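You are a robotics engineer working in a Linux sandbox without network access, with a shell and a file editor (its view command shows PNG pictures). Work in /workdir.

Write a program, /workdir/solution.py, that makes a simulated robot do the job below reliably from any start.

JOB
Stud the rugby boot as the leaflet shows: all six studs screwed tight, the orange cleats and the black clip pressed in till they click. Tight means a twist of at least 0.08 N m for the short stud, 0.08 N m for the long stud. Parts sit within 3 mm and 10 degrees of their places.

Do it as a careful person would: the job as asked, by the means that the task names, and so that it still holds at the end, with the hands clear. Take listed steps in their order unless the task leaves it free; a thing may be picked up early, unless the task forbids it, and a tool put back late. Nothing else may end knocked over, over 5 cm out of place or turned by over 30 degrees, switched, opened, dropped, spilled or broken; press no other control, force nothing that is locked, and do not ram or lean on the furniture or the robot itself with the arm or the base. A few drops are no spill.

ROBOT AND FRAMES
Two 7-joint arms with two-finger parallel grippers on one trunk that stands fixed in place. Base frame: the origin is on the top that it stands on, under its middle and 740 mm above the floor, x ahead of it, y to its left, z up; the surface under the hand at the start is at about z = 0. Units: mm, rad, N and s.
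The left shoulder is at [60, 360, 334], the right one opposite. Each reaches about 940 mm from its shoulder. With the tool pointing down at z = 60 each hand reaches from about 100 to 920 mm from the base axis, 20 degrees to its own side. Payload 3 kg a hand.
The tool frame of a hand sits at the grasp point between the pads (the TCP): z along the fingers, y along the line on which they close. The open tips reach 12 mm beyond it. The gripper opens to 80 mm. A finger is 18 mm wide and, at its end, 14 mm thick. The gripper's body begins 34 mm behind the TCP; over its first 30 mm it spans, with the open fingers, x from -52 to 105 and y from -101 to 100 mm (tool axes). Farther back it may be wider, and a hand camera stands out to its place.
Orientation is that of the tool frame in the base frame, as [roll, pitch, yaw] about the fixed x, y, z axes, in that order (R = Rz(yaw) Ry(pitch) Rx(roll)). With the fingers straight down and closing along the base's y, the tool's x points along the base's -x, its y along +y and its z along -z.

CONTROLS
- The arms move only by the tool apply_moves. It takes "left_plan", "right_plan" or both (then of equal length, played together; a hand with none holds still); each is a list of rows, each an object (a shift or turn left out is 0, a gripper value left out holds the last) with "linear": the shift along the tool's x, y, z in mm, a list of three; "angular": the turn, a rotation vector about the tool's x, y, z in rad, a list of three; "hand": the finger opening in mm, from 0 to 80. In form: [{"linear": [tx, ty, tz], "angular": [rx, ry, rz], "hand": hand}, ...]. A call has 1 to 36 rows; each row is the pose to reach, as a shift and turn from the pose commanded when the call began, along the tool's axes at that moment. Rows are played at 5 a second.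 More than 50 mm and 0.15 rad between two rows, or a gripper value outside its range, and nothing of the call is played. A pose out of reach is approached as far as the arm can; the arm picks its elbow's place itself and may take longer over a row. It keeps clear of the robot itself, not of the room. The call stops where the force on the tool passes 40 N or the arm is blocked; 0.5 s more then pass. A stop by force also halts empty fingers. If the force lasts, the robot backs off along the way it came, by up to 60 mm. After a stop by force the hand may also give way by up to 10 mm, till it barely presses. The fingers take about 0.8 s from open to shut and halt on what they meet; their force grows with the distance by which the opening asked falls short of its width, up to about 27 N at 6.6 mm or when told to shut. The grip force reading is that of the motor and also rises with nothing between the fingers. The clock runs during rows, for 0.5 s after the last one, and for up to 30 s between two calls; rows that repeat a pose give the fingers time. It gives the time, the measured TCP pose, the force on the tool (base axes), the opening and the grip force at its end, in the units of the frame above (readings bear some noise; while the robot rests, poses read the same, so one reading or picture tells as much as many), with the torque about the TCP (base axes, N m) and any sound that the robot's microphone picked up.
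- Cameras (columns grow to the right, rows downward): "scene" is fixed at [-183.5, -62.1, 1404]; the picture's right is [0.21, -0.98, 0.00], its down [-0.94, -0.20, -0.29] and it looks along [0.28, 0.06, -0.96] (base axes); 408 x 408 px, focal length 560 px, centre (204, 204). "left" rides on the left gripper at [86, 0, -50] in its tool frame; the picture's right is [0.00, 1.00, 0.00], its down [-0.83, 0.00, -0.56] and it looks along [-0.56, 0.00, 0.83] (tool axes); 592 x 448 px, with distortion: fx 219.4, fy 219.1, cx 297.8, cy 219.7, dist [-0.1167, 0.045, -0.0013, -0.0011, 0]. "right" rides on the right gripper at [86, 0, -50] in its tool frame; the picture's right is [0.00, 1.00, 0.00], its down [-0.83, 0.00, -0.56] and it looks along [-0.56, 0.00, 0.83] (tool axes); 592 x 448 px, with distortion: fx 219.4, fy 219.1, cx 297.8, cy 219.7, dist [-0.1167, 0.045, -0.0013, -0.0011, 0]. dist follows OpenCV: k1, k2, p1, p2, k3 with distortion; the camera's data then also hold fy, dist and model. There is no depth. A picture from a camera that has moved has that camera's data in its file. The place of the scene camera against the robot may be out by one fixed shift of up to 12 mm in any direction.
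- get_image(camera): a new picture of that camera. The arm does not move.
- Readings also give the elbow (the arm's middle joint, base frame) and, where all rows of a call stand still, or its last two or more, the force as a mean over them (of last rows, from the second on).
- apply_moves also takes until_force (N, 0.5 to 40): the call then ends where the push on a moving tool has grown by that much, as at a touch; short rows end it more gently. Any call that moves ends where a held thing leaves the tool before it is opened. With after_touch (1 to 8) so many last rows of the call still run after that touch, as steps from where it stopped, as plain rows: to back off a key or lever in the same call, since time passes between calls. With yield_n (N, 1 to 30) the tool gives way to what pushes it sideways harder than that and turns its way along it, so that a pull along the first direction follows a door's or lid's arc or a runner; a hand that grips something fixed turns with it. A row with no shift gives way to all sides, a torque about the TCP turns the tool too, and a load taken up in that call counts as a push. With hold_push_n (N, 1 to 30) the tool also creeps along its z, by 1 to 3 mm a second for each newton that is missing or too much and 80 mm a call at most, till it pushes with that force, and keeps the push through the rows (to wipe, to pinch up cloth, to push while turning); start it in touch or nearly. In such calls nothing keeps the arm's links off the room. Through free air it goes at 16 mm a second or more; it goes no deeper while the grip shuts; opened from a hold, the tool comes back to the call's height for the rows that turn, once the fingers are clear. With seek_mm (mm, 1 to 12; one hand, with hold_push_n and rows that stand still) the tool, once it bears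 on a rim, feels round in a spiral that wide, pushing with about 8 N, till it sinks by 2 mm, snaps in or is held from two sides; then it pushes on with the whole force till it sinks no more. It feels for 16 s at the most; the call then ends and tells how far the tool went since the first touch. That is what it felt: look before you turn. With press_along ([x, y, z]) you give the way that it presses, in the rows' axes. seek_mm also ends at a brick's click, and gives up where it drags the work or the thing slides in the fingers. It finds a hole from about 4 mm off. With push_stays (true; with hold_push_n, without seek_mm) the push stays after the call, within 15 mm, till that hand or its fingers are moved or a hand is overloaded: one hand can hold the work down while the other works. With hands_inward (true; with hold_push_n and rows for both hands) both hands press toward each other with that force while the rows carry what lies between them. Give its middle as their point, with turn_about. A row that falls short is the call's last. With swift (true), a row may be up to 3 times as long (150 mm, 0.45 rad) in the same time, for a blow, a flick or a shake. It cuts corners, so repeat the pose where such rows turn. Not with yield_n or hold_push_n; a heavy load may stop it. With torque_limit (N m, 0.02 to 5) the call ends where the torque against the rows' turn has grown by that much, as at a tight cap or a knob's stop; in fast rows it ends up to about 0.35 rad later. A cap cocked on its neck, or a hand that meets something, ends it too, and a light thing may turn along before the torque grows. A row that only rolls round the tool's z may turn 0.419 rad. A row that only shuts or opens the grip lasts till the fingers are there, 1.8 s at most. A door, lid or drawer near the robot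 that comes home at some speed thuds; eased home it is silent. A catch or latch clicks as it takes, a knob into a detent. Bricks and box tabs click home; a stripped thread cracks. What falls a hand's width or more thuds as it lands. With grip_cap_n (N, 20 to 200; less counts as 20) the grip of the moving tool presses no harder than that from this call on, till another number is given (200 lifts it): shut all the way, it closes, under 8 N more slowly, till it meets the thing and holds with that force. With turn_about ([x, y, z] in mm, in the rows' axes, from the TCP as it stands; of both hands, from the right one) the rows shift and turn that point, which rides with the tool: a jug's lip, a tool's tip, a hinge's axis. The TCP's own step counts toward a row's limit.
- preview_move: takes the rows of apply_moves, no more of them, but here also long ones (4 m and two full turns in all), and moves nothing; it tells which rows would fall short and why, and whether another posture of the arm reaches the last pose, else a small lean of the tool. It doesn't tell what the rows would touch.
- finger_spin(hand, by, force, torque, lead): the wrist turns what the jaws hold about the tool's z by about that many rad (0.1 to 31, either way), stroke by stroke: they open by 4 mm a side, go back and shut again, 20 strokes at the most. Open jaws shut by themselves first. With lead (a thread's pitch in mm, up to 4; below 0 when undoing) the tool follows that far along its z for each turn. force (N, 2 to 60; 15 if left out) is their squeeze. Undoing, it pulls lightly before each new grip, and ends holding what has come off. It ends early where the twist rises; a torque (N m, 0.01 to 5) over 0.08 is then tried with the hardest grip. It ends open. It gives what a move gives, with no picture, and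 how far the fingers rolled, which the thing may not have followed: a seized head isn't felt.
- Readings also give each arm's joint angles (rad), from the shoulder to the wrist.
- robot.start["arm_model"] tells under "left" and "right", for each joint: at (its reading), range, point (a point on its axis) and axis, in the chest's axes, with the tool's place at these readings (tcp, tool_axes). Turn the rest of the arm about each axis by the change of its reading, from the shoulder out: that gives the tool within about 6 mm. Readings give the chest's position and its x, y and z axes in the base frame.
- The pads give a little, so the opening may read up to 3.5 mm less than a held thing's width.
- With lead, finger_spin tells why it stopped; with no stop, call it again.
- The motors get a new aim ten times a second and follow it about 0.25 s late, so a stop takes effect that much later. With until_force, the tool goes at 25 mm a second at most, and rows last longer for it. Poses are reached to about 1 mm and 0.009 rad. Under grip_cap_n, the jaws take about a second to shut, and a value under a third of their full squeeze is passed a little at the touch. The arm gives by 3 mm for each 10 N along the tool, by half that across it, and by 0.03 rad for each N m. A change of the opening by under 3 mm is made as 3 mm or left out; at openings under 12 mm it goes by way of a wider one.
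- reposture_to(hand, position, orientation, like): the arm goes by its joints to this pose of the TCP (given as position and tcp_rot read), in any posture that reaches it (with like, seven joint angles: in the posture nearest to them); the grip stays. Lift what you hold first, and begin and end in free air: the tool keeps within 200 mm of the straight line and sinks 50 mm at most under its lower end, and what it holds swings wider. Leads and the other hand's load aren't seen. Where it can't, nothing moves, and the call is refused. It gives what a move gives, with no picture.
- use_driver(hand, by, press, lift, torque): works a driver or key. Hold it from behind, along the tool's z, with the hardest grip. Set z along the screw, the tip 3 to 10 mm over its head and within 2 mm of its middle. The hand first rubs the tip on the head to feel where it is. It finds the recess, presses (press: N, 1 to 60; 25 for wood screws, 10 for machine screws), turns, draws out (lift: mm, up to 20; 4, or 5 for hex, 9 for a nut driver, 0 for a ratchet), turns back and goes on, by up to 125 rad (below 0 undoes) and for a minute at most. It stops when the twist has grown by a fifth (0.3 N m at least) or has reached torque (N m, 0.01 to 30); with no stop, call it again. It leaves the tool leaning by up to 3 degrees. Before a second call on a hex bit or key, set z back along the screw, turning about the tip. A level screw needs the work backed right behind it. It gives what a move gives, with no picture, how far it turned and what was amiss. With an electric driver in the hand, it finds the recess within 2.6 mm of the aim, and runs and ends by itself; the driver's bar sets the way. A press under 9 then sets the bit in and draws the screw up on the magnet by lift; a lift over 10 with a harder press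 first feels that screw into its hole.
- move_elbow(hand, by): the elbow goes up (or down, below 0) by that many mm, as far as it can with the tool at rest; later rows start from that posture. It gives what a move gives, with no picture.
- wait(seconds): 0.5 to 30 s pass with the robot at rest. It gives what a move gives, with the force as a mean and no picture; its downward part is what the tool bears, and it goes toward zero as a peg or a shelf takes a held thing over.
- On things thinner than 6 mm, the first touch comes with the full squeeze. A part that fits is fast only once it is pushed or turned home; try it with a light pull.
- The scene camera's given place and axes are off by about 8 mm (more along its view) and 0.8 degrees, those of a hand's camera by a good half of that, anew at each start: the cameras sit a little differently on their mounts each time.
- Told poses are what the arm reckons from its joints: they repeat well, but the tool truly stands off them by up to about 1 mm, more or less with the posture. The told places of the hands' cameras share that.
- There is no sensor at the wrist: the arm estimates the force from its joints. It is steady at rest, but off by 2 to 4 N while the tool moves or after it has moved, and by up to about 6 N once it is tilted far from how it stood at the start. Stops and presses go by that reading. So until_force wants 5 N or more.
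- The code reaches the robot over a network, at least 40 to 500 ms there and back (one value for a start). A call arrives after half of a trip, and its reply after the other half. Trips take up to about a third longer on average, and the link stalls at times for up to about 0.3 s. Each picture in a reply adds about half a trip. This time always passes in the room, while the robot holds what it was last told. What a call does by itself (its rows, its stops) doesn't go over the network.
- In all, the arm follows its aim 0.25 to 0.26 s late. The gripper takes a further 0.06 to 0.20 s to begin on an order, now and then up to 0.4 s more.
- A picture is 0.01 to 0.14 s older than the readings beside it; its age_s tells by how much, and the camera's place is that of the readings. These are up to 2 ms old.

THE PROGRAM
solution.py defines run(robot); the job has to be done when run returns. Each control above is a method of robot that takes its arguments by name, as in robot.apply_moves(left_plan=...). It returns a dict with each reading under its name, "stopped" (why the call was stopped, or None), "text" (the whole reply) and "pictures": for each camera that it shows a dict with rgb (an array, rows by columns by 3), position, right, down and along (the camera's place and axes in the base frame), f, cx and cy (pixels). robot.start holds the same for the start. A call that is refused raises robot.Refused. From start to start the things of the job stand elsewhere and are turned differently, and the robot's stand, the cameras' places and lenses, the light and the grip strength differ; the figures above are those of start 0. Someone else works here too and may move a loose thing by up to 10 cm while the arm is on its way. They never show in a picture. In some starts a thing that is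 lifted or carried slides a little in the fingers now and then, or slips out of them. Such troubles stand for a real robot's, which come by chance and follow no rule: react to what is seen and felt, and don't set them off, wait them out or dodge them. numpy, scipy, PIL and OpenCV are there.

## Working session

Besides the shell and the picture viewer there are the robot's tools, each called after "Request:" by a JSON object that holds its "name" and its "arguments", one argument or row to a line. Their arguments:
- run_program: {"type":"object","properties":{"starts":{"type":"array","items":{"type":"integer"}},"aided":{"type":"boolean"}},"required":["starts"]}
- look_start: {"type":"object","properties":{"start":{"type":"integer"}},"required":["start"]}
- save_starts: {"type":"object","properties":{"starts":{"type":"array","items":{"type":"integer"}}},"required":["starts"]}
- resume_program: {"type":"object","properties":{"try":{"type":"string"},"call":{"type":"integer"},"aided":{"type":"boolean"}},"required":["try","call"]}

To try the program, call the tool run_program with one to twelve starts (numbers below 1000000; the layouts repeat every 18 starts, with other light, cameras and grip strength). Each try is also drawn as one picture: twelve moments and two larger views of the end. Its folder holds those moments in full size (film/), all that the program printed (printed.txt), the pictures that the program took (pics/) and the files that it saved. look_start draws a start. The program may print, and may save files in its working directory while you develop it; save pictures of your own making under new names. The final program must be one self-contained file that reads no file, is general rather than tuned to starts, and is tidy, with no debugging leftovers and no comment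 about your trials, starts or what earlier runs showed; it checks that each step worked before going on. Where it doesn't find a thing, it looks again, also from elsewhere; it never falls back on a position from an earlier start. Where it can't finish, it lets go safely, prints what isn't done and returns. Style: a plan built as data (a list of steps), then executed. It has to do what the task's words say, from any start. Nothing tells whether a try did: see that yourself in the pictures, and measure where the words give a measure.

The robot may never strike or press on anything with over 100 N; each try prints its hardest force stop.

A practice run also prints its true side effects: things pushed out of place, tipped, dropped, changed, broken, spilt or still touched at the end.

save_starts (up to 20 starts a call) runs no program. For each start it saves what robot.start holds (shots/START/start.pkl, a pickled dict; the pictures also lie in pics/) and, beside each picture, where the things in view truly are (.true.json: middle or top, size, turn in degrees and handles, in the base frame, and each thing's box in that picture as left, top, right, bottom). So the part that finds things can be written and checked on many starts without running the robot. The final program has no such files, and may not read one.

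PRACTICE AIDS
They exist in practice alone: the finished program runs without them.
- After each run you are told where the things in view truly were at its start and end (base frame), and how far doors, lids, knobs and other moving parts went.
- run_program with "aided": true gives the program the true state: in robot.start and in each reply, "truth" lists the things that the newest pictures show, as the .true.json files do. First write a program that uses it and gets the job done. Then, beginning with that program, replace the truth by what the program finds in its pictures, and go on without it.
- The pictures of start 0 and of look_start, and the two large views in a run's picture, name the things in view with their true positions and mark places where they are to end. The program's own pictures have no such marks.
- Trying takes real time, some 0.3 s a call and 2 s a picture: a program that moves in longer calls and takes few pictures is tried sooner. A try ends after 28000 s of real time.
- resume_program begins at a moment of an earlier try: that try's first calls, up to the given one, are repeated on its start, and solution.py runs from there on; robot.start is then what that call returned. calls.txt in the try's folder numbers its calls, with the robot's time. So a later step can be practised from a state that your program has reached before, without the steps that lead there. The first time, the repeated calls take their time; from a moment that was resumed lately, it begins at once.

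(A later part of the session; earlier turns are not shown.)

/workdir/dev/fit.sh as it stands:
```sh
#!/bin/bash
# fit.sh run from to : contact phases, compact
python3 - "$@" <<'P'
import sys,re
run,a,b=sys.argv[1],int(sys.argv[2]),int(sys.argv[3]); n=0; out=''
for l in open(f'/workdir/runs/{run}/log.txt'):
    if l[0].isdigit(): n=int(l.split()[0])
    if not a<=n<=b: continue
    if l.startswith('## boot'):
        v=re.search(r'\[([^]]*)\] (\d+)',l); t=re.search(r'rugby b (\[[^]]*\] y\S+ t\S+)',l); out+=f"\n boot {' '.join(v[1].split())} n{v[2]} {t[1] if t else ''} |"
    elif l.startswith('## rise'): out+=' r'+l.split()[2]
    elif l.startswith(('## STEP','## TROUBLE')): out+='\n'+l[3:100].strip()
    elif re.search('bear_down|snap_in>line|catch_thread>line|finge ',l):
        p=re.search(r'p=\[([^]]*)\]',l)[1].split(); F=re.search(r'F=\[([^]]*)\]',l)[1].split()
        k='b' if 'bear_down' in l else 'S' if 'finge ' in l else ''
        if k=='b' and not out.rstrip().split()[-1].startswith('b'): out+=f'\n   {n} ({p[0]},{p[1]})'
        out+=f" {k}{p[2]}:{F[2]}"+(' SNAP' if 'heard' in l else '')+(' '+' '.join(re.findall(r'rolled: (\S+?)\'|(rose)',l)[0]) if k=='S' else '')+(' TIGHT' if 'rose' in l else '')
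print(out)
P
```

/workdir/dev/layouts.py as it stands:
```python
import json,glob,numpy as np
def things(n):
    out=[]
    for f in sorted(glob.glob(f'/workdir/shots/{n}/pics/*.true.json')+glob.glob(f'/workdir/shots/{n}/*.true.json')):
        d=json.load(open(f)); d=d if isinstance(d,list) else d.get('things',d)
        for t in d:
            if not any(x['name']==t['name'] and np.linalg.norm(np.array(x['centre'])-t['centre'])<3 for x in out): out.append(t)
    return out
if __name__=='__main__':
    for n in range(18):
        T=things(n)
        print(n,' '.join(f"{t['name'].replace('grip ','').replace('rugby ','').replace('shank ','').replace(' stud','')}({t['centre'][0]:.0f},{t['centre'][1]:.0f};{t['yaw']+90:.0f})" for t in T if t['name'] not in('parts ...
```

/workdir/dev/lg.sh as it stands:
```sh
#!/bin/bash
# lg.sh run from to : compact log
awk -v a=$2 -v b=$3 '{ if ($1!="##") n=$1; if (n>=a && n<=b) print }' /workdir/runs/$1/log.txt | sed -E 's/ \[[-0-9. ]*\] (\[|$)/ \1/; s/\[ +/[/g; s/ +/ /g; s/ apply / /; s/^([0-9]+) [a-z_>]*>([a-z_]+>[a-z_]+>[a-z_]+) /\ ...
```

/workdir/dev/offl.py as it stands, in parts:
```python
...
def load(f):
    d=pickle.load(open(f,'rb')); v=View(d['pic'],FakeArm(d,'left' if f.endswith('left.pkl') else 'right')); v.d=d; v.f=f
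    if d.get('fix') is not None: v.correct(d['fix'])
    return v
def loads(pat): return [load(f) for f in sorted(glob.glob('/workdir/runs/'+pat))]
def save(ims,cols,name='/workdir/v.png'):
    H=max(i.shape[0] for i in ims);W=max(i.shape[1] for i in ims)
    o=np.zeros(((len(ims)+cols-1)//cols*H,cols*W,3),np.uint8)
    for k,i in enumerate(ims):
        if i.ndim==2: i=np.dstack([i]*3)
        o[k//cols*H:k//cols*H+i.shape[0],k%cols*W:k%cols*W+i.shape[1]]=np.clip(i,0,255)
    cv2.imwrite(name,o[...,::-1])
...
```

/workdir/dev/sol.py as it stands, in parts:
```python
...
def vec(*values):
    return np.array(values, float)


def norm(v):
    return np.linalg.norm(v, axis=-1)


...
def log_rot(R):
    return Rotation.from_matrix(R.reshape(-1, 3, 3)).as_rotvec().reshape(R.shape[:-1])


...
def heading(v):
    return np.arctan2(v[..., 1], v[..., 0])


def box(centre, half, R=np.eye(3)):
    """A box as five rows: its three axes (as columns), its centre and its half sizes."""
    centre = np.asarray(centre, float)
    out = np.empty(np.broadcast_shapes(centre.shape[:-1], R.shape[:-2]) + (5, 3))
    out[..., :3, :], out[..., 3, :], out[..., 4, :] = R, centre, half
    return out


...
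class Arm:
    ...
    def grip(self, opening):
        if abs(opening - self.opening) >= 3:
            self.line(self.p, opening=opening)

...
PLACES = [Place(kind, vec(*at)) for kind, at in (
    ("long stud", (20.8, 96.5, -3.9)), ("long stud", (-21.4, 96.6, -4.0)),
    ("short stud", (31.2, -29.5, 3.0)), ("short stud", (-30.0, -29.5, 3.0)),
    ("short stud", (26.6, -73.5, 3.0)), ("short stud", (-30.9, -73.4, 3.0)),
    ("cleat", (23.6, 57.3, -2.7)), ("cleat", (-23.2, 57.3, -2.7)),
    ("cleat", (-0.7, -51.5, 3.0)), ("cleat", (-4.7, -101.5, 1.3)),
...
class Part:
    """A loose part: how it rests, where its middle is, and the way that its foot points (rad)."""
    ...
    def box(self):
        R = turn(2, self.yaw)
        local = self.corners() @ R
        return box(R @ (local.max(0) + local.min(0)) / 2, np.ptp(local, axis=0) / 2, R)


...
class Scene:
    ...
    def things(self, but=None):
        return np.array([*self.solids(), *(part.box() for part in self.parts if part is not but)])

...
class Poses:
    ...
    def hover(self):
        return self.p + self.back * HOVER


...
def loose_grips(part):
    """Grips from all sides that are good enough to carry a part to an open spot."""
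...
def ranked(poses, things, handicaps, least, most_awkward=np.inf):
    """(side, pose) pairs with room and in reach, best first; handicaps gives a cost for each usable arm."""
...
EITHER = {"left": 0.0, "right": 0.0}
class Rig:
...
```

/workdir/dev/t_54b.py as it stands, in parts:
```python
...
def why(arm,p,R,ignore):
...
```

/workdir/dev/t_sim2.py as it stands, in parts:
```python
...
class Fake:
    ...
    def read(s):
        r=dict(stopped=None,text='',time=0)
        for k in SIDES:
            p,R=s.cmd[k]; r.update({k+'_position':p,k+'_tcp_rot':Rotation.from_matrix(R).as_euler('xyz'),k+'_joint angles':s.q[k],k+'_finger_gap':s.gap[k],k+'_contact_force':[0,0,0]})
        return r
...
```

```bash
cd /workdir/runs/037_start72; n=$(grep -n "STEP screw in short stud 4" log.txt | head -1 | cut -d: -f1); sed -n "$n,$((n+75))p" log.txt | cut -c1-330 | grep -v "grip>line" | head -50; echo; cd ../037_start105; grep -n "stopped\|force" log.txt | cut -c1-260 | head -20
```

```text
## STEP screw in short stud 4
778 apply inspect>go>reach>follow left p=[ 215.8 -169.9  192.1] gap=79.4 F=[3.  0.1 2.1] t=1337.0 [ 0.74  0.24  0.56  2.2  -0.18  0.75  0.24] ['head pan, tilt: [-0.152, 1.218]']
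779 apply fetch>inspect>look>line left p=[ 215.8 -170.   191.9] gap=79.4 F=[2.5 0.5 1.6] t=1337.8 [ 0.73  0.24  0.56  2.2  -0.18  0.75  0.24] ['head pan, tilt: [-0.152, 1.218]']
## match 1 short stud lying [184.8 -90.7] y-45 f0 s1.20 l0.44 true lying d[-0.2 -0.7] dy2
782 apply use>retire>reach>follow left p=[427.9 474.2 340.2] gap=79.4 F=[-0.4  0.7  2.1] t=1347.7 [-0.09 -0.52 -0.2   2.55 -0.11  1.1  -0.66] ['head pan, tilt: [-0.152, 1.218]']
## TROUBLE no hand has room to grip the short stud at [185. -91.]
## TROUBLE no hand has room to grip the short stud at [185. -91.]
## TROUBLE no hand has room to grip the short stud at [185. -91.]
## TROUBLE no hand has room to grip the short stud at [185. -91.]
## TROUBLE no hand has room to grip the short stud at [185. -91.]
## TROUBLE no hand has room to grip the short stud at [185. -91.]
## TROUBLE no hand has room to grip the short stud at [185. -91.]
## TROUBLE no hand has room to grip the short stud at [185. -91.]
## TROUBLE no hand has room to grip the short stud at [185. -91.]
## TROUBLE no hand has room to grip the short stud at [185. -91.]
## END screw in short stud 4 False
## STEP take the hands clear
## END take the hands clear True

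281:322 finge carry_out>carry_out>screw_in>tighten right p=[277.7  96.  132.4] gap=24.9 F=[-0.7  0.3  0.7] t=519.2 [ 0.4   0.29  0.7   2.37 -0.34  0.58 -1.29] ['head pan, tilt: [0.003, 1.201]', 'fingers rolled: 8.116', 'strokes: 5', 'stopped: the twist at the 
295:337 apply fetch>free_up>make_room>line right p=[486.9   1.2 131.2] gap=79.5 F=[0.9 0.6 1.1] t=546.6 [ 0.83  0.31 -0.14  2.3  -1.39  0.34  2.01] ['head pan, tilt: [0.003, 1.201]', 'stopped in row 12 (right hand): the force on the tool changed by as much as 
430:493 finge carry_out>carry_out>screw_in>tighten right p=[235.   96.4 132.8] gap=24.9 F=[-0.5 -0.1  0.7] t=823.9 [ 0.42  0.25  0.75  2.43 -0.31  0.55 -1.18] ['head pan, tilt: [0.003, 1.201]', 'fingers rolled: 8.116', 'strokes: 5', 'stopped: the twist at the 
546:618 finge carry_out>carry_out>screw_in>tighten left p=[279.8 -31.8 141. ] gap=24.9 F=[ 0.3  0.2 -0.4] t=1041.2 [ 0.48  0.07  0.56  2.58 -0.07  0.5  -0.53] ['head pan, tilt: [0.003, 1.201]', 'fingers rolled: 7.767', 'strokes: 5', 'stopped: the twist at the 
641:724 apply carry_out>screw_in>run_down>roll right p=[217.8 -26.1 142.6] gap=14.6 F=[-1.9  0.2 -0.2] t=1206.6 [ 0.29 -0.21  0.91  2.81  0.35  0.49  0.61] ['head pan, tilt: [0.003, 1.201]', 'stopped in row 11 (right hand): the torque grew by the amount asked;
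656:739 apply carry_out>screw_in>run_down>roll right p=[218.6 -26.9 141.2] gap=14.6 F=[ 1.2 -0.2 -0.6] t=1234.3 [ 0.41 -0.18  0.78  2.81  0.27  0.47  0.16] ['head pan, tilt: [0.003, 1.201]', 'stopped in row 10 (right hand): the torque grew by the amount asked;
674:757 finge carry_out>carry_out>screw_in>tighten right p=[217.8 -26.  138.8] gap=24.9 F=[-0.5  0.9  0.2] t=1300.7 [ 0.55 -0.15  0.62  2.82  0.19  0.45 -0.51] ['head pan, tilt: [0.003, 1.201]', 'fingers rolled: 8.29', 'strokes: 5', 'stopped: the twist at the 
830:925 finge carry_out>carry_out>screw_in>tighten left p=[269.5 -75.3 138.5] gap=24.9 F=[-0.7  0.  -0.5] t=1586.9 [ 0.49  0.18  0.61  2.45 -0.21  0.55 -0.4 ] ['head pan, tilt: [0.003, 1.201]', 'fingers rolled: 8.011', 'strokes: 5', 'stopped: the twist at the 
965:1070 finge carry_out>carry_out>screw_in>tighten left p=[211.2 -69.3 139.2] gap=24.9 F=[-0.3 -0.3 -0.6] t=1855.8 [ 0.33  0.13  0.87  2.55 -0.2   0.52 -1.32] ['head pan, tilt: [0.003, 1.201]', 'fingers rolled: 7.767', 'strokes: 5', 'stopped: the twist at the
1150:1276 apply press_in>insert>snap_in>line right p=[233.1  59.8 133.1] gap=11.5 F=[ 0.7 -1.5  2.1] t=2134.3 [ 0.55  0.12  0.61  2.56 -0.15  0.49 -0.18] ['head pan, tilt: [0.003, 1.201]', 'stopped in row 2 (right hand): the force on the tool passed its limit 
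1192:1320 apply press_in>insert>snap_in>line right p=[232.7  63.3 133.4] gap=11.5 F=[-0.5  0.2  6.5] t=2179.1 [ 0.53  0.13  0.63  2.55 -0.16  0.49 -0.18] ['head pan, tilt: [0.003, 1.201]', 'stopped in row 2 (right hand): the force on the tool passed its limit 
1207:1336 apply press_in>insert>snap_in>line right p=[230.8  59.  132.3] gap=11.5 F=[1.6 0.7 0.4] t=2196.0 [ 0.51  0.12  0.65  2.56 -0.16  0.49 -0.18] ['head pan, tilt: [0.003, 1.201]', 'stopped in row 2 (right hand): the force on the tool passed its limit at 
1223:1353 apply press_in>insert>snap_in>line right p=[231.9  58.5 132.9] gap=11.5 F=[-0.3 -0.2  4.8] t=2213.8 [ 0.49  0.12  0.67  2.56 -0.15  0.5  -0.19] ['head pan, tilt: [0.003, 1.201]', 'stopped in row 2 (right hand): the force on the tool passed its limit 
1238:1369 apply press_in>insert>snap_in>line right p=[232.4  55.9 132.1] gap=11.5 F=[-0.7  1.2  1. ] t=2229.9 [ 0.48  0.12  0.68  2.57 -0.15  0.48 -0.21] ['head pan, tilt: [0.003, 1.201]', 'stopped in row 2 (right hand): the force on the tool passed its limit 
1254:1386 apply press_in>insert>snap_in>line right p=[229.1  56.3 131.2] gap=11.5 F=[ 0.8 -0.8  1.5] t=2248.5 [ 0.47  0.12  0.69  2.56 -0.18  0.5  -0.18] ['head pan, tilt: [0.003, 1.201]', 'stopped in row 2 (right hand): the force on the tool passed its limit 
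1275:1408 apply press_in>insert>snap_in>line right p=[230.3  53.3 132.6] gap=11.5 F=[0.7 1.9 0.5] t=2271.7 [ 0.45  0.11  0.7   2.57 -0.16  0.5  -0.19] ['head pan, tilt: [0.003, 1.201]', 'stopped in row 2 (right hand): the force on the tool passed its limit at 
1296:1430 apply press_in>insert>snap_in>line right p=[231.6  61.6 133.8] gap=11.5 F=[-0.3  1.6  3.4] t=2294.3 [ 0.45  0.13  0.71  2.55 -0.18  0.5  -0.17] ['head pan, tilt: [0.003, 1.201]', 'stopped in row 2 (right hand): the force on the tool passed its limit 
1338:1474 apply press_in>insert>snap_in>line right p=[231.5  63.3 133.9] gap=11.5 F=[-0.7 -0.3  4.1] t=2339.7 [ 0.42  0.14  0.73  2.54 -0.2   0.5  -0.15] ['head pan, tilt: [0.003, 1.201]', 'stopped in row 2 (right hand): the force on the tool passed its limit 
```

```bash
cd /workdir/runs; for d in 037_*; do echo $d $(stat -c %y $d/log.txt | cut -c12-19) $(stat -c %y $d/film.png | cut -c12-19); done; grep -l "heard: pop" */log.txt; grep -h "heard: pop" 03[2-7]*/log.txt | cut -c1-150; cd ../dev; ./fit.sh 037_start105 1230 1500 | cut -c1-330; cat src/45_boot.py | sed -n 1,111p
```

```text
037_start105 17:37:30 00:00:00
037_start57 22:10:17 00:00:00
037_start64 17:26:14 00:00:00
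037_start67 17:25:18 00:00:00
037_start71 17:28:47 00:00:00
037_start72 17:01:11 00:00:00
037_start73 17:24:38 00:00:00
037_start79 17:23:56 00:00:00
037_start80 17:22:21 00:00:00
037_start81 17:24:44 00:00:00
037_start87 17:33:37 00:00:00
037_start90 17:08:48 00:00:00
032_start39/log.txt
032_start45/log.txt
032_start56/log.txt
033_start4/log.txt
035_start58/log.txt
035_start60/log.txt
035_start63/log.txt
037_start105/log.txt
037_start57/log.txt
037_start79/log.txt
969 apply carry_out>press_in>leave>line right p=[347.1 -51.1 135.4] gap=11.5 F=[-0.2  0.8  2.3] t=2481.8 [ 0.22  0.02  0.6   2.66 -0.03  0.46 -0.66] [
903 apply press_in>insert>snap_in>line left p=[304.5 -50.4 150.3] gap=11.5 F=[-2.3  0.6 -1.3] t=2120.3 [ 0.86  0.11  0.17  2.48 -0.05  0.56 -0.52] ['h
923 apply press_in>insert>snap_in>line left p=[307.1 -52.  136.1] gap=11.5 F=[-3.7  4.1 18.9] t=2140.7 [ 0.85  0.15  0.18  2.47 -0.07  0.52 -0.52] ['h
927 apply carry_out>press_in>leave>line left p=[306.4 -52.  186.4] gap=23.7 F=[-1.1  1.7 -1.7] t=2145.2 [ 0.84  0.03  0.19  2.45 -0.02  0.66 -0.55] ['
753 apply carry_out>press_in>leave>line right p=[382.4   7.9 133.4] gap=11.6 F=[-0.6 -2.5  4.2] t=1849.3 [ 0.76  0.18  0.09  2.44 -0.02  0.53 -0.67] [
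500 apply carry_out>press_in>leave>line right p=[329.9   8.9 132.9] gap=11.7 F=[ 1.2 -0.6  4. ] t=1029.6 [ 0.1   0.15  0.81  2.54 -0.24  0.5  -0.36] [
1081 apply press_in>insert>snap_in>line left p=[ 340.8 -151.8  130.5] gap=11.4 F=[3.3 0.4 8.2] t=2103.5 [ 0.67  0.43  0.4   2.1  -0.28  0.65 -0.38] ['
1147 apply press_in>insert>snap_in>line left p=[ 340.  -149.7  130.1] gap=11.4 F=[ 3.5 -0.9  9.2] t=2175.3 [ 0.64  0.43  0.43  2.1  -0.28  0.67 -0.43]
1149 apply carry_out>press_in>leave>line left p=[ 341.6 -150.5  130.3] gap=12.3 F=[ 2.3 -3.1  2.1] t=2177.2 [ 0.64  0.43  0.43  2.09 -0.28  0.68 -0.43
1000 apply press_in>leave>grip>line right p=[379.  106.6 131.4] gap=23.8 F=[-0.9 -1.   0.6] t=1735.8 [ 0.59  0.38  0.38  2.16 -0.23  0.63 -0.35] ['hea
1232 apply insert>look_at_place>reseat>line left p=[237.9 -49.3 121.1] gap=20.1 F=[-4.8 -1.1  0.4] t=2666.9 [ 0.32  0.17  0.8   2.57 -0.27  0.46 -0.35
1492 apply press_in>insert>snap_in>line right p=[230.4  56.7 129.7] gap=11.5 F=[-1.1 -0.9 11.1] t=2357.6 [ 0.41  0.14  0.74  2.56 -0.22  0.49 -0.14] [
1495 apply press_in>leave>grip>line right p=[230.   56.3 130.5] gap=23.5 F=[0.1 0.6 1.1] t=2361.2 [ 0.41  0.13  0.75  2.57 -0.2   0.49 -0.15] ['head p
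1019 apply press_in>insert>snap_in>line right p=[331.3 109.  130.8] gap=11.3 F=[ 0.3 -3.1  4.3] t=1718.6 [ 0.52  0.35  0.51  2.24 -0.29  0.61 -0.26] [
1303 apply press_in>insert>snap_in>line right p=[347.8  -2.7 137.2] gap=11.3 F=[ 0.2  0.2 10.7] t=2112.1 [ 0.5   0.1   0.38  2.54 -0.08  0.5  -0.55] [
1399 apply leave>look_at_place>reseat>line left p=[256.1   0.1 120.3] gap=24.3 F=[0.6 1.9 1.6] t=2227.6 [ 0.5   0.04  0.56  2.7  -0.05  0.41 -0.58] ['
1235 apply press_in>insert>snap_in>line right p=[342.7  51.2 134.9] gap=11.5 F=[-2.2 -3.4 17.5] t=2092.7 [ 0.61  0.21  0.35  2.4  -0.15  0.55 -0.43] [

 boot 250.29 1.08 123. -0. 0. -10.29 n1 [249.0, 1.0, 79.0] y-96.0 t0 |
   1267 (233.3,60.4) b137.7:0.7 b136.4:2.1 b134.3:0.9 b133.5:1.5 b133.4:3.2 133.3:6.2 133.:9.7 132.9:9.6 132.7:11.6 133.1:2.1 144.5:-0.4
 boot 250.01 0.45 123. -0. 0. -11.06 n1 [249.0, 1.0, 79.0] y-96.0 t0 |
   1286 (233.,57.8) b137.4:0.7 b136.3:2. b135.9:3. 133.7:1.9 132.9:3.1 132.8:6.3 132.7:8. 132.6:16.4 132.6:18.6 132.6:21.7 132.6:24.4 132.5:30.5 132.5:33.6 144.9:-0.1
 boot 249.83 0.3 123. 0. 0. -9.11 n1 [249.0, 0.0, 79.0] y-96.0 t0 |
   1308 (232.7,61.7) b137.2:1.3 b137.1:3.8 136.7:9. 136.8:11.8 136.7:14.3 136.5:16.7 136.2:18.9 135.5:21.2 134.9:24.1 134.6:27.9 133.5:27.5 133.:30.2 133.4:6.5 144.2:-0.7
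 boot 249.84 0.31 123. -0. 0. -9.6 n1 [249.0, 0.0, 79.0] y-96.0 t0 |
   1330 (231.,58.5) b137.7:0.3 b135.9:0.5 b135.2:0.4 b133.9:1.8 b132.9:0.7 b132.9:14.3 132.3:0.4 145.2:-0.2
 boot 248.56 -0.73 123. -0. -0. -9.88 n1 [248.0, -1.0, 79.0] y-95.0 t0 |
   1346 (232.8,59.5) b136.9:0.4 b135.9:0.6 b134.9:0.8 b133.6:2.3 b133.2:3.8 133.1:6.9 133.:5.9 132.9:4.8 144.7:1.
 boot 249.64 -1.67 123. 0. 0. -8.12 n1 [248.0, -2.0, 79.0] y-95.0 t0 |
   1363 (232.4,56.5) b137.1:0.4 b136.:0.5 b134.7:1.2 b134.1:2.4 133.3:9. 133.4:12. 132.1:1. 144.2:-0.2
 boot 249.57 -2.4 123. 0. 0. -7.83 n1 [248.0, -3.0, 79.0] y-95.0 t0 |
   1379 (229.6,56.9) b136.9:-0.2 b135.8:-0.1 b134.3:0.9 b132.9:0.3 b131.5:1.2 b131.:12.8 130.5:6.3 131.2:1.5 145.:0.9
 boot 249.45 -3.1 123. -0. 0. -8.26 n1 [248.0, -4.0, 79.0] y-95.0 t0 |
   1396 (230.5,52.3) b136.8:0.4 b135.6:0.6 b134.5:2. b133.:1.9 b133.:3.8 132.9:9.6 132.9:12.7 132.8:16. 132.7:18.9 132.6:25.4 132.6:28.4 132.6:31.7 132.6:0.5 144.4:0.2
 boot 248.7 -3.14 123. -0. 0. -8.77 n1 [248.0, -4.0, 79.0] y-95.0 t0 |
   1418 (231.2,59.7) b137.1:0.8 b136.3:0.8 b134.7:1.2 b133.8:2.4 b133.5:6.6 133.4:10.2 133.3:12.7 133.4:16.3 133.4:18.8 133.4:24.6 133.3:27.6 133.3:30.5 133.8:3.4 143.9:0.2
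 boot 248.93 -2.83 123. -0. 0. -8.58 n1 [248.0, -3.0, 79.0] y-95.0 t0 |
   1440 (230.,51.6) b137.:0.5 b135.5:0.4 b134.9:2.9 b134.3:4.7 134.1:5.5 132.8:4.8 132.:10. 132.7:16.3 132.7:19.1 132.7:22.2 132.6:28.5 132.6:30.6 132.6:33.9 144.6:0.1
 boot 248.72 -3.36 123. 0. -0. -8.63 n1 [248.0, -4.0, 79.0] y-95.0 t0 |
   1462 (231.,61.4) b137.7:1.8 b136.4:1.5 b134.8:1.7 b133.8:1.5 b133.6:4. 133.4:7.2 133.3:12. 133.3:16.6 133.2:18.8 133.2:22. 133.1:28.7 133.4:30.9 133.9:4.1 143.6:0.3
 boot 249.07 -2.99 123. 0. -0. -8.58 n1 [248.0, -3.0, 79.0] y-95.0 t0 |
   1484 (230.7,55.9) b137.3:1.6 b135.8:1.2 b134.9:0.9 b133.2:1.1 b133.:4.2 131.8:4.3 131.2:7.4 130.5:11.2 129.7:11.1 SNAP 129.7:14.3 SNAP
 boot 248.98 -3.98 123. 0. -0. -8.58 n0 [248.0, -3.0, 79.0] y-95.0 t0 |
STEP press in cleat 3


# ---------------------------------------------------------------- the boot

@dataclass(eq=False)
class Place:
    """A socket or slot: the part that it takes, and its mouth in the boot's frame (heel toward +y)."""
    kind: str
    at: np.ndarray


PLACES = [Place(kind, vec(*at)) for kind, at in (
    ("long stud", (20.8, 96.5, -3.9)), ("long stud", (-21.4, 96.6, -4.0)),
    ("short stud", (31.2, -29.5, 3.0)), ("short stud", (-30.0, -29.5, 3.0)),
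    ("short stud", (26.6, -73.5, 3.0)), ("short stud", (-30.9, -73.4, 3.0)),
    ("cleat", (23.6, 57.3, -2.7)), ("cleat", (-23.2, 57.3, -2.7)),
    ("cleat", (-0.7, -51.5, 3.0)), ("cleat", (-4.7, -101.5, 1.3)),
    ("clip", (2.2, 12.1, 1.4)))]
MOUTHS = {"long stud": (0.0, 4.5), "short stud": (0.0, 4.5), "cleat": (4.5, 2.7), "clip": (13.3, 2.7)}
SOLE_Z = 123.0


def boot_axes(pose):
    """Origin and axes of the boot from x, y, z (mm) and roll, pitch, yaw (0.01 rad)."""
    return pose[:3], turn(2, pose[5] / 100) @ turn(1, pose[4] / 100) @ turn(0, pose[3] / 100)


def mouth_scores(view, points, pitch):
    """For each kind of place, how much each point of a grid on the sole looks like its mouth."""
    tone = tones(view.sample(points))
    dark = (tone[..., 0] - 2 * tone[..., 2]).astype(np.float32)
    shown, scores = view.shows(points), {}
    for kind, (half_length, radius) in MOUTHS.items():
        x, y, _ = np.moveaxis(grid(np.zeros(3), np.eye(3), radius + 4, half_length + radius + 4, pitch), -1, 0)
        out = np.hypot(x, np.maximum(np.abs(y) - half_length, 0))
        pattern = np.clip((out - radius) / max(pitch, 1), -0.5, 0.5) + np.clip((out - 2.4) / max(pitch, 1), -0.5, 0.5)
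        pad = [(n // 2, n // 2) for n in pattern.shape]
        score = cv2.matchTemplate(np.pad(dark, pad, "edge"), pattern.astype(np.float32), cv2.TM_CCOEFF_NORMED)
        scores[kind] = np.maximum(score, 0) ** 2 * shown
    return scores


def match_sole(views, pose, places, reach, turns, pitch):
    """The boot's pose, within reach of a guess, at which the given places show best, and how well."""
    origin, R = boot_axes(pose)
    n, spare = round(reach / pitch), round(115 / pitch)
    points = grid(origin, R, (n + spare) * pitch, (n + spare) * pitch, pitch)
    each = [mouth_scores(view, points, pitch) for view in views]
    loose = np.ones((2 * round(2 / pitch) + 1,) * 2, np.uint8)
    scores = {kind: np.mean([cv2.GaussianBlur(cv2.dilate(s[kind], loose), None, 1) for s in each], 0) for kind in MOUTHS}
    far = norm(grid(np.zeros(3), np.eye(3), n * pitch, n * pitch, pitch)) / reach
    found = []
    for angle in turns:
        corners = np.round(apply(turn(2, angle), [place.at for place in places])[:, :2] / pitch).astype(int) + spare
        total = np.mean([scores[place.kind][i:i + 2 * n + 1, j:j + 2 * n + 1]
                         for place, (i, j) in zip(places, corners)], 0) - 0.03 * far - 0.1 * abs(angle)
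        i, j = np.unravel_index(total.argmax(), total.shape)
        found.append((total[i, j], np.r_[points[i + spare, j + spare], pose[3:5], pose[5] + 100 * angle]))
    return max(found, key=lambda f: f[0])[::-1]


def trace_mouth(view, pose, place):
    """Pixels on the outline of a place's mouth, or None if it does not show clearly."""
    origin, R = boot_axes(pose)
    patch = grid(origin + R @ place.at, R, 12, 24, 0.5)
    score = mouth_scores(view, patch, 0.5)[place.kind][15:-15, 39:-39]
    middle = patch[15:-15, 39:-39][np.unravel_index(score.argmax(), score.shape)]
    outline, normals = (v @ R.T for v in stadium(*MOUTHS[place.kind]))
    if score.max() < 0.35 or not view.shows(middle + outline).all():
        return None
    steps = np.arange(-2.0, 2.01, 0.1)
    for reach in (1.3, 0.8):
        tone = tones(view.sample(middle + outline[:, None] + normals[:, None] * steps[:, None])) * vec(1, 0, -2)
        slope = ndimage.gaussian_filter1d(tone, 2.5, axis=1, order=1)
        edge = np.maximum(slope.sum(-1), 0) if place.kind in ("cleat", "clip") else norm(slope)
        offsets = steps[(edge * (np.abs(steps) < reach)).argmax(1)]
        A = np.c_[normals @ R[:, :2], np.ones(len(normals)), (outline @ R[:, 1]) * (normals @ R[:, 0]) / 10]
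        A[:, 3] *= MOUTHS[place.kind][0] > 0
        fit = least_squares(lambda x: A @ x - offsets, np.zeros(4), loss="cauchy", f_scale=0.2)
        middle = middle + R[:, :2] @ fit.x[:2]
    if np.median(np.abs(fit.fun)) > 0.3:
        return None
    along = (R[:, 1] + R[:, 0] * fit.x[3] / 10) * MOUTHS[place.kind][0] / 2
    return view.project(np.array([middle - along, middle + along]))


def fit_boot(sightings, pose, fix=None):
    """The boot's pose, and given a first fix also the camera's mount, from (view, place, pixels)."""
    views = {view for view, _, _ in sightings} if fix is not None else ()

    def errors(x):
        origin, R = boot_axes(x[:6])
        for view in views:
            view.correct(x[6:])
        ends = [view.project(origin + (place.at + np.outer((-0.5, 0.5), (0, MOUTHS[place.kind][0], 0))) @ R.T) - uv
                for view, place, uv in sightings]
        level = np.r_[x[2] - SOLE_Z, x[3:5]] * (vec(1.2, 0.3, 0.3) if views else 0.3 if len(sightings) > 5 else 2.0)
        return np.r_[np.ravel(ends), level, (x[:6] - pose) * 0.01, x[6:] * vec(0.05, 0.05, 0.05, 0.3, 0.3, 0.3)]

    x = least_squares(errors, np.r_[pose, np.zeros(6) if fix is None else fix], loss="soft_l1", f_scale=0.5).x
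    misses = np.abs(errors(x)[:4 * len(sightings)]).reshape(-1, 4).max(1, initial=0)
    return x[:6], x[6:], [sighting for sighting, miss in zip(sightings, misses) if miss < 2.0]


def sight_boot(view, pose, places):
    """Find the given places in one view, starting near a pose; gives the new pose and the sightings."""
    pose, _ = match_sole([view], pose, places, 24, np.radians(np.arange(-10, 11)), 1.0)
    for _ in range(2):
        traces = [(view, place, trace_mouth(view, pose, place)) for place in places]
        pose, _, sightings = fit_boot([trace for trace in traces if trace[2] is not None], pose)
    return pose, sightings
```

```bash
cd /workdir/dev; python3 - <<'E'
exec(open('offl.py').read())
vs=loads('037_start57/13[79]*_left.pkl')+loads('037_start57/140[0-4]*_left.pkl')+loads('037_start105/126*_right.pkl')
print([v.f for v in vs])
save([v.rgb for v in vs[:4]],2)
E
```

```text
['/workdir/runs/037_start57/1374_measure_boot_left.pkl', '/workdir/runs/037_start57/1393_measure_boot_left.pkl', '/workdir/runs/037_start57/1404_measure_boot_left.pkl', '/workdir/runs/037_start105/1263_measure_boot_right.pkl']
```

View /workdir/v.png

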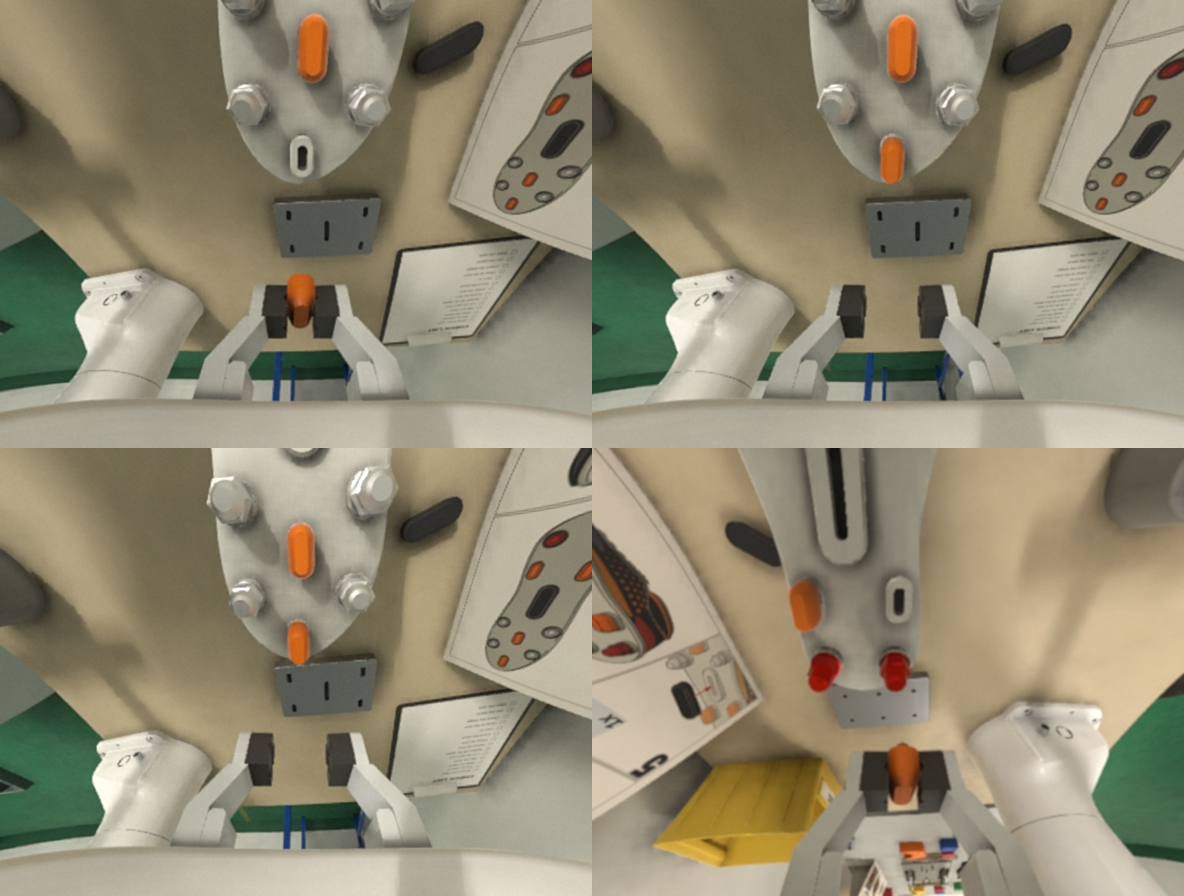

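```bash
cd /workdir/runs; for d in 032_start39 032_start45 032_start56 035_start58 035_start60 035_start63 037_start105 037_start57 037_start79 037_start87; do echo "== $d"; grep -E "heard|STEP press" $d/log.txt | python3 -c "
import sys,re
o=[]
for l in sys.stdin:
    if l.startswith('##'): o.append('|'+l.split()[-2][:3]+l.split()[-1]); continue
    h=re.search(r\"heard: ([^']*)\",l)[1]; o.append(l.split()[0]+':'+'>'.join(l.split()[2].split('>')[-2:-1])+':z'+re.search(r'p=\[([^]]*)\]',l)[1].split()[2]+':'+h)
print(' '.join(o)[:900])"; done; cd ../dev; ./fit.sh 037_start57 1010 1030; ./fit.sh 037_start57 1295 1310;  ./fit.sh 037_start79 1200 1245; grep -h "^1276 \|^1336 " ../runs/037_start105/log.txt | cut -c150-400; grep -n "def extra" -A4 dbg.py
```

```text
== 032_start39
|cle1 739:snap_in:z134.1:snap |cle2 818:snap_in:z133.2:snap |cle3 881:snap_in:z137.6:snap |cle4 968:snap_in:z135.1:snap 969:leave:z135.4:pop |cli1 1048:snap_in:z137.9:snap
== 032_start45
|cle1 721:snap_in:z133.3:snap |cle2 813:snap_in:z134.9:snap |cle3 903:snap_in:z150.3:pop, pop 905:travel:z195.5:snap 923:snap_in:z136.1:pop 924:snap_in:z136.1:snap 927:leave:z186.4:pop |cle4 1030:snap_in:z139.2:snap |cli1 1109:snap_in:z138.2:snap
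== 032_start56
|cle1 752:snap_in:z132.2:snap 753:leave:z133.4:pop |cle2 854:snap_in:z134.:snap |cle3 932:snap_in:z138.9:snap |cle4 998:snap_in:z137.9:snap |cli1 1045:snap_in:z137.9:snap
== 035_start58
|cle1 808:snap_in:z133.3:snap |cle2 896:snap_in:z134.1:snap |cle3 982:snap_in:z139.9:snap |cle4 1081:snap_in:z130.5:pop 1147:snap_in:z130.1:pop, pop 1148:snap_in:z129.7:snap 1149:leave:z130.3:pop 1150:grip:z131.1:snap |cli1 1233:snap_in:z138.2:snap
== 035_start60
|cle1 998:snap_in:z132.4:snap 1000:grip:z131.4:pop |cle2 1087:snap_in:z133.2:snap |cle3 1155:snap_in:z138.3:snap |cle4 1185:travel:z212.7:thud 1291:snap_in:z137.7:snap |cli1 1469:snap_in:z137.7:snap
== 035_start63
|cle1 859:snap_in:z133.6:snap |cle2 945:snap_in:z134.3:snap |cle3 1028:snap_in:z139.2:snap |cle4 1122:snap_in:z136.4:snap |cli1 1232:reseat:z121.1:pop 1233:reseat:z120.7:snap 1249:snap_in:z138.1:snap
== 037_start105
|cle1 1160:snap_in:z133.:snap |cle2 1492:snap_in:z129.7:pop 1493:snap_in:z129.7:snap 1495:grip:z130.5:pop |cle3 1575:snap_in:z139.:snap |cle4 1677:snap_in:z137.8:snap |cli1 1754:snap_in:z138.:snap
== 037_start57
|cle1 954:snap_in:z134.4:snap |cle2 1019:snap_in:z130.8:pop 1020:snap_in:z144.2:snap 1182:snap_in:z135.:snap |cle3 1303:snap_in:z137.2:pop 1304:snap_in:z136.8:snap 1306:grip:z137.2:snap |cle4 1386:snap_in:z138.5:snap 1399:reseat:z120.3:pop
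== 037_start79
|cle1 948:snap_in:z134.1:snap |cle2 1029:snap_in:z133.9:snap |cle3 1128:snap_in:z138.6:snap |cle4 1235:snap_in:z134.9:pop 1236:snap_in:z134.3:snap 1238:grip:z134.6:snap |cli1 1287:snap_in:z138.1:snap
== 037_start87
|cle1 1232:snap_in:z134.:snap |cle2 1321:snap_in:z132.9:snap |cle3 1409:snap_in:z139.3:snap |cle4 1508:snap_in:z136.3:snap |cli1 1592:snap_in:z137.8:snap
 133.:5.1 132.5:6.9 132.3:10.2 132.1:12.1 131.9:14.1 131.8:17.7 131.4:19. 131.2:22.5 131.:26.6 130.8:4.3 SNAP 144.2:1.1 SNAP
 boot 350.66 50.38 123. 0. 0. -6.39 n2 [350.0, 50.0, 79.0] y-93.0 t0 |
   1029 (330.9,107.6) b136.5:-0.3 b136.2:1.7

 boot 352.92 151.44 123. -0. 0. -6.35 n1 [350.0, 151.0, 79.0] y-93.0 t0 |
   1225 (341.5,50.5) b141.1:1.2 b140.6:3.5 b140.2:5. 139.4:6.1 138.9:6.6 137.1:5.1 136.6:7.8 136.2:9.3 136.:13.8 135.5:17.7 134.9:17.5 SNAP 134.3:16.9 SNAP
 boot 353.14 152.29 123. 0. 0. -6.44 n1 [351.0, 151.0, 79.0] y-94.0 t0 |
STEP press in clip 1
['head pan, tilt: [0.003, 1.201]', 'stopped in row 2 (right hand): the force on the tool passed its limit at 40 N (the readings are from']
ead pan, tilt: [0.003, 1.201]', 'stopped in row 2 (right hand): the force on the tool passed its limit at 40 N (the readings are from']
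5:def extra(r):
6-    return [l for l in r['text'].split('\n') if not l.startswith(('left_','right_','chest','time','left joints','right joints','stops so far'))]
7-def dump(rig, side, r, tag):
8-    pickle.dump(dict(pic=r['pictures'][side],read={k:v for k,v in rig.last.items() if k not in('pictures','text','truth')},truth=r.get('truth'),fix=rig.arms[side].camera_fix),open(f'{rig.calls:04d}_{tag}_{side}.pkl','wb'))
9-def st(a): return f"{a.side} p={a.measured()[0]} gap={a.gap()} F={a.reading('contact_force')} t={a.rig.last['time']}"Traceback (most recent call last):
  File "<stdin>", line 13, in <module>
IndexError: list index out of range
```

```bash
cd /workdir/dev; export OMP_NUM_THREADS=1; cat > t_72.py <<'E'
__name__='x'
src=open('/workdir/dev/t_54b.py').read().split("if len(sys.argv)<2")[0]; exec(src)
for run in ('037_start72/state_0775','037_start90/state_0781'):
  d=pickle.load(open(f'/workdir/runs/{run}.state','rb')); s=d['scene']
  S=Scene(**{**s,'parts':[Part(**p) for p in s['parts']],'fitted':[PLACES[k] for k in s['fitted']]}); rig=Rig(Fake()); rig.scene=S
  part=[p for p in S.parts if norm(p.xy-(185,-90))<5][0]; part.xy=vec(184.8,-90.7); part.yaw=np.radians(-45); part.rest='lying'; things=S.things(part); print(S.boot,S.jig)
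  for room in (1,-6):
    slimmed = box(things[:, 3], things[:, 4] + min(room, 0) * vec(1, 1, 0), things[:, :3]); seen=[]; n=0
    for side,g in ranked(loose_grips(part),slimmed,EITHER,max(room,1)):
        n+=1
        if any(s==side and norm(log_rot(g.R.T@r.R))<0.12 and norm(g.p-r.p)<40 for s,r in seen): continue
        seen.append((side,g)); arm=rig.arms[side]; arm.grip(g.opening)
        print(room,n,side,g.p.round(),'pi %.2f hd %4.0f op %.0f c %.1f'%(np.arcsin(g.R[2,0]),np.degrees(heading(g.R[:,0])),g.opening,g.cost),why(arm,g.hover(),g.R,part))
        if len(seen)>11: break
  break
E
time python3 t_72.py; ./lg.sh 032_start36 700 900 170 | grep -n -i "trouble\|pick" | head -12
```

```text
[250.98 -52.75 123.07  -0.07   0.02  -6.22] [256.63 -49.97 123.     0.1    0.59   0.31]
1 1 left [ 171. -105.   18.] pi -0.50 hd  158 op 63 c 19.2 margin 8 n 34 room 31 easy 24 hand 26 links 0 best -43 all 0 crowd 99 q4 2.63
1 2 right [175. -90.  18.] pi -0.54 hd  172 op 33 c 15.3 margin 8 n 48 room 32 easy 0 hand 27 links 0 best -4 all 0 crowd 99 q4 2.97
1 3 right [176. -73.  18.] pi -0.50 hd  180 op 64 c 17.0 margin 8 n 54 room 34 easy 1 hand 31 links 1 best 2 all 0 crowd 99 q4 2.96
1 5 right [ 172. -107.   18.] pi -0.54 hd  165 op 64 c 17.3 margin 4 n 90 room 48 easy 2 hand 43 links 0 best -4 all 0 crowd 99 q4 2.94
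1 10 right [ 171. -105.   18.] pi -0.50 hd  158 op 63 c 19.2 margin 8 n 48 room 33 easy 1 hand 30 links 1 best 2 all 0 crowd 99 q4 2.93
-6 1 left [ 172. -106.   17.] pi -0.42 hd  158 op 63 c 13.8 margin 8 n 38 room 36 easy 31 hand 29 links 1 best 21 all 1 crowd 32 q4 2.55
-6 7 right [180. -91.  18.] pi -0.50 hd  172 op 33 c 10.7 margin 8 n 76 room 42 easy 0 hand 37 links 0 best -4 all 0 crowd 99 q4 2.95
-6 8 right [172. -77.  18.] pi 0.84 hd   30 op 67 c 16.8 margin -5 n 76 room 5 easy 0 hand 5 links 5 best 32 all 0 crowd 99 q4 2.98
-6 12 left [170. -79.  18.] pi 0.84 hd   38 op 67 c 14.1 margin 3 n 22 room 20 easy 20 hand 14 links 4 best 1 all 2 crowd 49 q4 2.55
-6 15 right [176. -73.  18.] pi -0.46 hd  180 op 64 c 12.6 margin 8 n 58 room 36 easy 1 hand 32 links 1 best 1 all 0 crowd 99 q4 2.95
-6 19 right [ 176. -108.   18.] pi -0.50 hd  165 op 64 c 12.8 margin 8 n 86 room 48 easy 1 hand 41 links 0 best -15 all 0 crowd 99 q4 2.94
-6 21 right [ 171. -105.   18.] pi -0.46 hd  158 op 63 c 13.2 margin 8 n 54 room 37 easy 1 hand 34 links 1 best 7 all 0 crowd 99 q4 2.94
-6 37 right [174. -77.  18.] pi 0.84 hd   38 op 67 c 18.8 margin 3 n 42 room 0 easy 0 hand 0 links 0 best -99 all 0 crowd 99 q4 9.00
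-6 61 left [ 170. -104.   18.] pi -0.46 hd  150 op 63 c 22.1 margin -2 n 2 room 1 easy 0 hand 0 links 0 best -92 all 0 crowd 99 q4 2.98
-6 73 right [ 170. -104.   18.] pi -0.50 hd  150 op 63 c 17.5 margin -1 n 2 room 1 easy 1 hand 0 links 1 best 2 all 0 crowd 99 q4 2.95
-6 76 right [174. -75.  18.] pi -0.50 hd -165 op 66 c 17.1 margin 1 n 102 room 5 easy 1 hand 3 links 0 best -19 all 0 crowd 99 q4 2.98
-6 78 right [179. -72.  17.] pi -0.38 hd  172 op 64 c 21.9 margin 6 n 96 room 65 easy 3 hand 57 links 1 best 21 all 0 crowd 99 q4 2.91
real	0m16.115s
user	0m15.138s
sys	0m0.972s
```

```bash
cd /workdir/dev; python3 - <<'E'
import pickle,glob,re,numpy as np
for run in '032_start39 032_start45 032_start56 035_start58 035_start60 035_start63 037_start105 037_start57 037_start79 037_start87'.split():
    ev=[(int(l.split()[0]),re.search(r"heard: ([^']*)",l)[1].upper()) for l in open(f'../runs/{run}/log.txt') if 'heard: ' in l and l[0].isdigit() and 'thud' not in l]
    first=min(e[0] for e in ev); last=None
    for f in sorted(glob.glob(f'../runs/{run}/*_*.pkl')):
        n=int(f.split('/')[-1][:4])
        if n<first or n>1800: continue
        T=pickle.load(open(f,'rb')).get('truth') or []
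        c=sorted([t for t in T if 'cleat' in t['name'] and 'holder' not in t['name'] and 118<t['centre'][2]<140],key=lambda t:(-round(t['centre'][1]/25),-t['centre'][0]))
        ev.append((n,tuple((int(t['centre'][0]),int(t['centre'][1]),int(t['centre'][2])) for t in c)))
    seen={}; o=''
    for n,e in sorted(ev,key=lambda e:e[0]):
        if isinstance(e,str): o+=f' {n}{e}'; continue
        for x,y,z in e:
            k=next((k for k,v in seen.items() if abs(v[0]-x)<16 and abs(v[1]-y)<16),None)
            if k is None: k=len(seen)+1; o+=f' c{k}={z}'
            elif seen[k][2]!=z: o+=f' c{k}>{z}'
            seen[k]=(x,y,z)
    print(run,o)
print(T[0])
E
grep -h "^101[89] \|^1020 \|^1399 \|^130[346] " ../runs/037_start57/log.txt | cut -c1-130,165-330; grep -i -h "went\|moving\|latch" ../runs/037_start57/*.txt | grep -v "^[0-9#]" | head -3; ls ../runs/037_start57 | grep -v "pkl\|state"
```

```text
032_start39  739SNAP c1=125 818SNAP c2=125 881SNAP c3=131 968SNAP 969POP c4=130 1048SNAP
032_start45  721SNAP c1=125 813SNAP c2=125 903POP, POP 905SNAP 923POP 924SNAP 927POP c2>126 c3=132 1030SNAP c4=129 1109SNAP
032_start56  752SNAP 753POP c1=126 854SNAP c2=125 932SNAP c3=131 998SNAP c4=129 1045SNAP
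035_start58  808SNAP c1=125 896SNAP c2=125 982SNAP c3=131 1081POP c3>130 c1>124 1147POP, POP 1148SNAP 1149POP 1150SNAP c1>125 c4=128 1233SNAP
035_start60  998SNAP 1000POP c1=126 1087SNAP c2=125 1155SNAP c3=131 1291SNAP c4=129 1469SNAP
035_start63  859SNAP c1=125 945SNAP c2=125 1028SNAP c3=130 1122SNAP c4=128 1232POP 1233SNAP c4>129 1249SNAP
037_start105  1160SNAP c1=125 1492POP 1493SNAP 1495POP c1>126 c2=129 1575SNAP c2>127 c3=131 1677SNAP c4=130 c2>126 1754SNAP c2>127
037_start57  954SNAP c1=125 1019POP 1020SNAP c1>124 c1>125 1182SNAP c2=125 1303POP 1304SNAP 1306SNAP c2>124 c3=130 1386SNAP c4=129 1399POP c2>126
037_start79  948SNAP c1=125 1029SNAP c2=125 1128SNAP c3=131 1235POP 1236SNAP 1238SNAP c1>124 c2>124 c3>130 c4=128 1287SNAP
037_start87  1232SNAP c1=125 1321SNAP c2=125 1409SNAP c3=131 1508SNAP c4=129 1592SNAP
{'name': 'long stud', 'centre': [278.0, 95.0, 127.0], 'size': [18.0, 16.0, 27.0], 'yaw': 86.0, 'tilt': 0, 'foot_top_z': [114.0, 141.0]}
1018 apply press_in>insert>snap_in>line right p=[332.2 109.3 131. ] gap=11.3 F=[-4.6 -9.9 26.6] t=1717.7 [ 0.53  0.35  0.51  2.24 
1019 apply press_in>insert>snap_in>line right p=[331.3 109.  130.8] gap=11.3 F=[ 0.3 -3.1  4.3] t=1718.6 [ 0.52  0.35  0.51  2.24 'stopped in row 2 (right hand): the force on the tool passed its limit at 40 N (the readings are from']
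1020 apply press_in>insert>snap_in>line right p=[331.6 109.5 144.2] gap=11.3 F=[-2.2 -1.2  1.1] t=1720.1 [ 0.51  0.32  0.53  2.24 
1303 apply press_in>insert>snap_in>line right p=[347.8  -2.7 137.2] gap=11.3 F=[ 0.2  0.2 10.7] t=2112.1 [ 0.5   0.1   0.38  2.54 
1304 apply press_in>insert>snap_in>line right p=[347.6  -2.7 136.8] gap=11.3 F=[ 0.1 -0.9 12.6] t=2113.1 [ 0.5   0.1   0.38  2.54 
1306 apply press_in>leave>grip>line right p=[346.7  -2.9 137.2] gap=24.3 F=[-1.8 -0.2  0.9] t=2114.9 [ 0.5   0.1   0.39  2.54 -0.0
1399 apply leave>look_at_place>reseat>line left p=[256.1   0.1 120.3] gap=24.3 F=[0.6 1.9 1.6] t=2227.6 [ 0.5   0.04  0.56  2.7  -
calls.txt
film
film.png
log.txt
pics
printed.txt
solution.py
```

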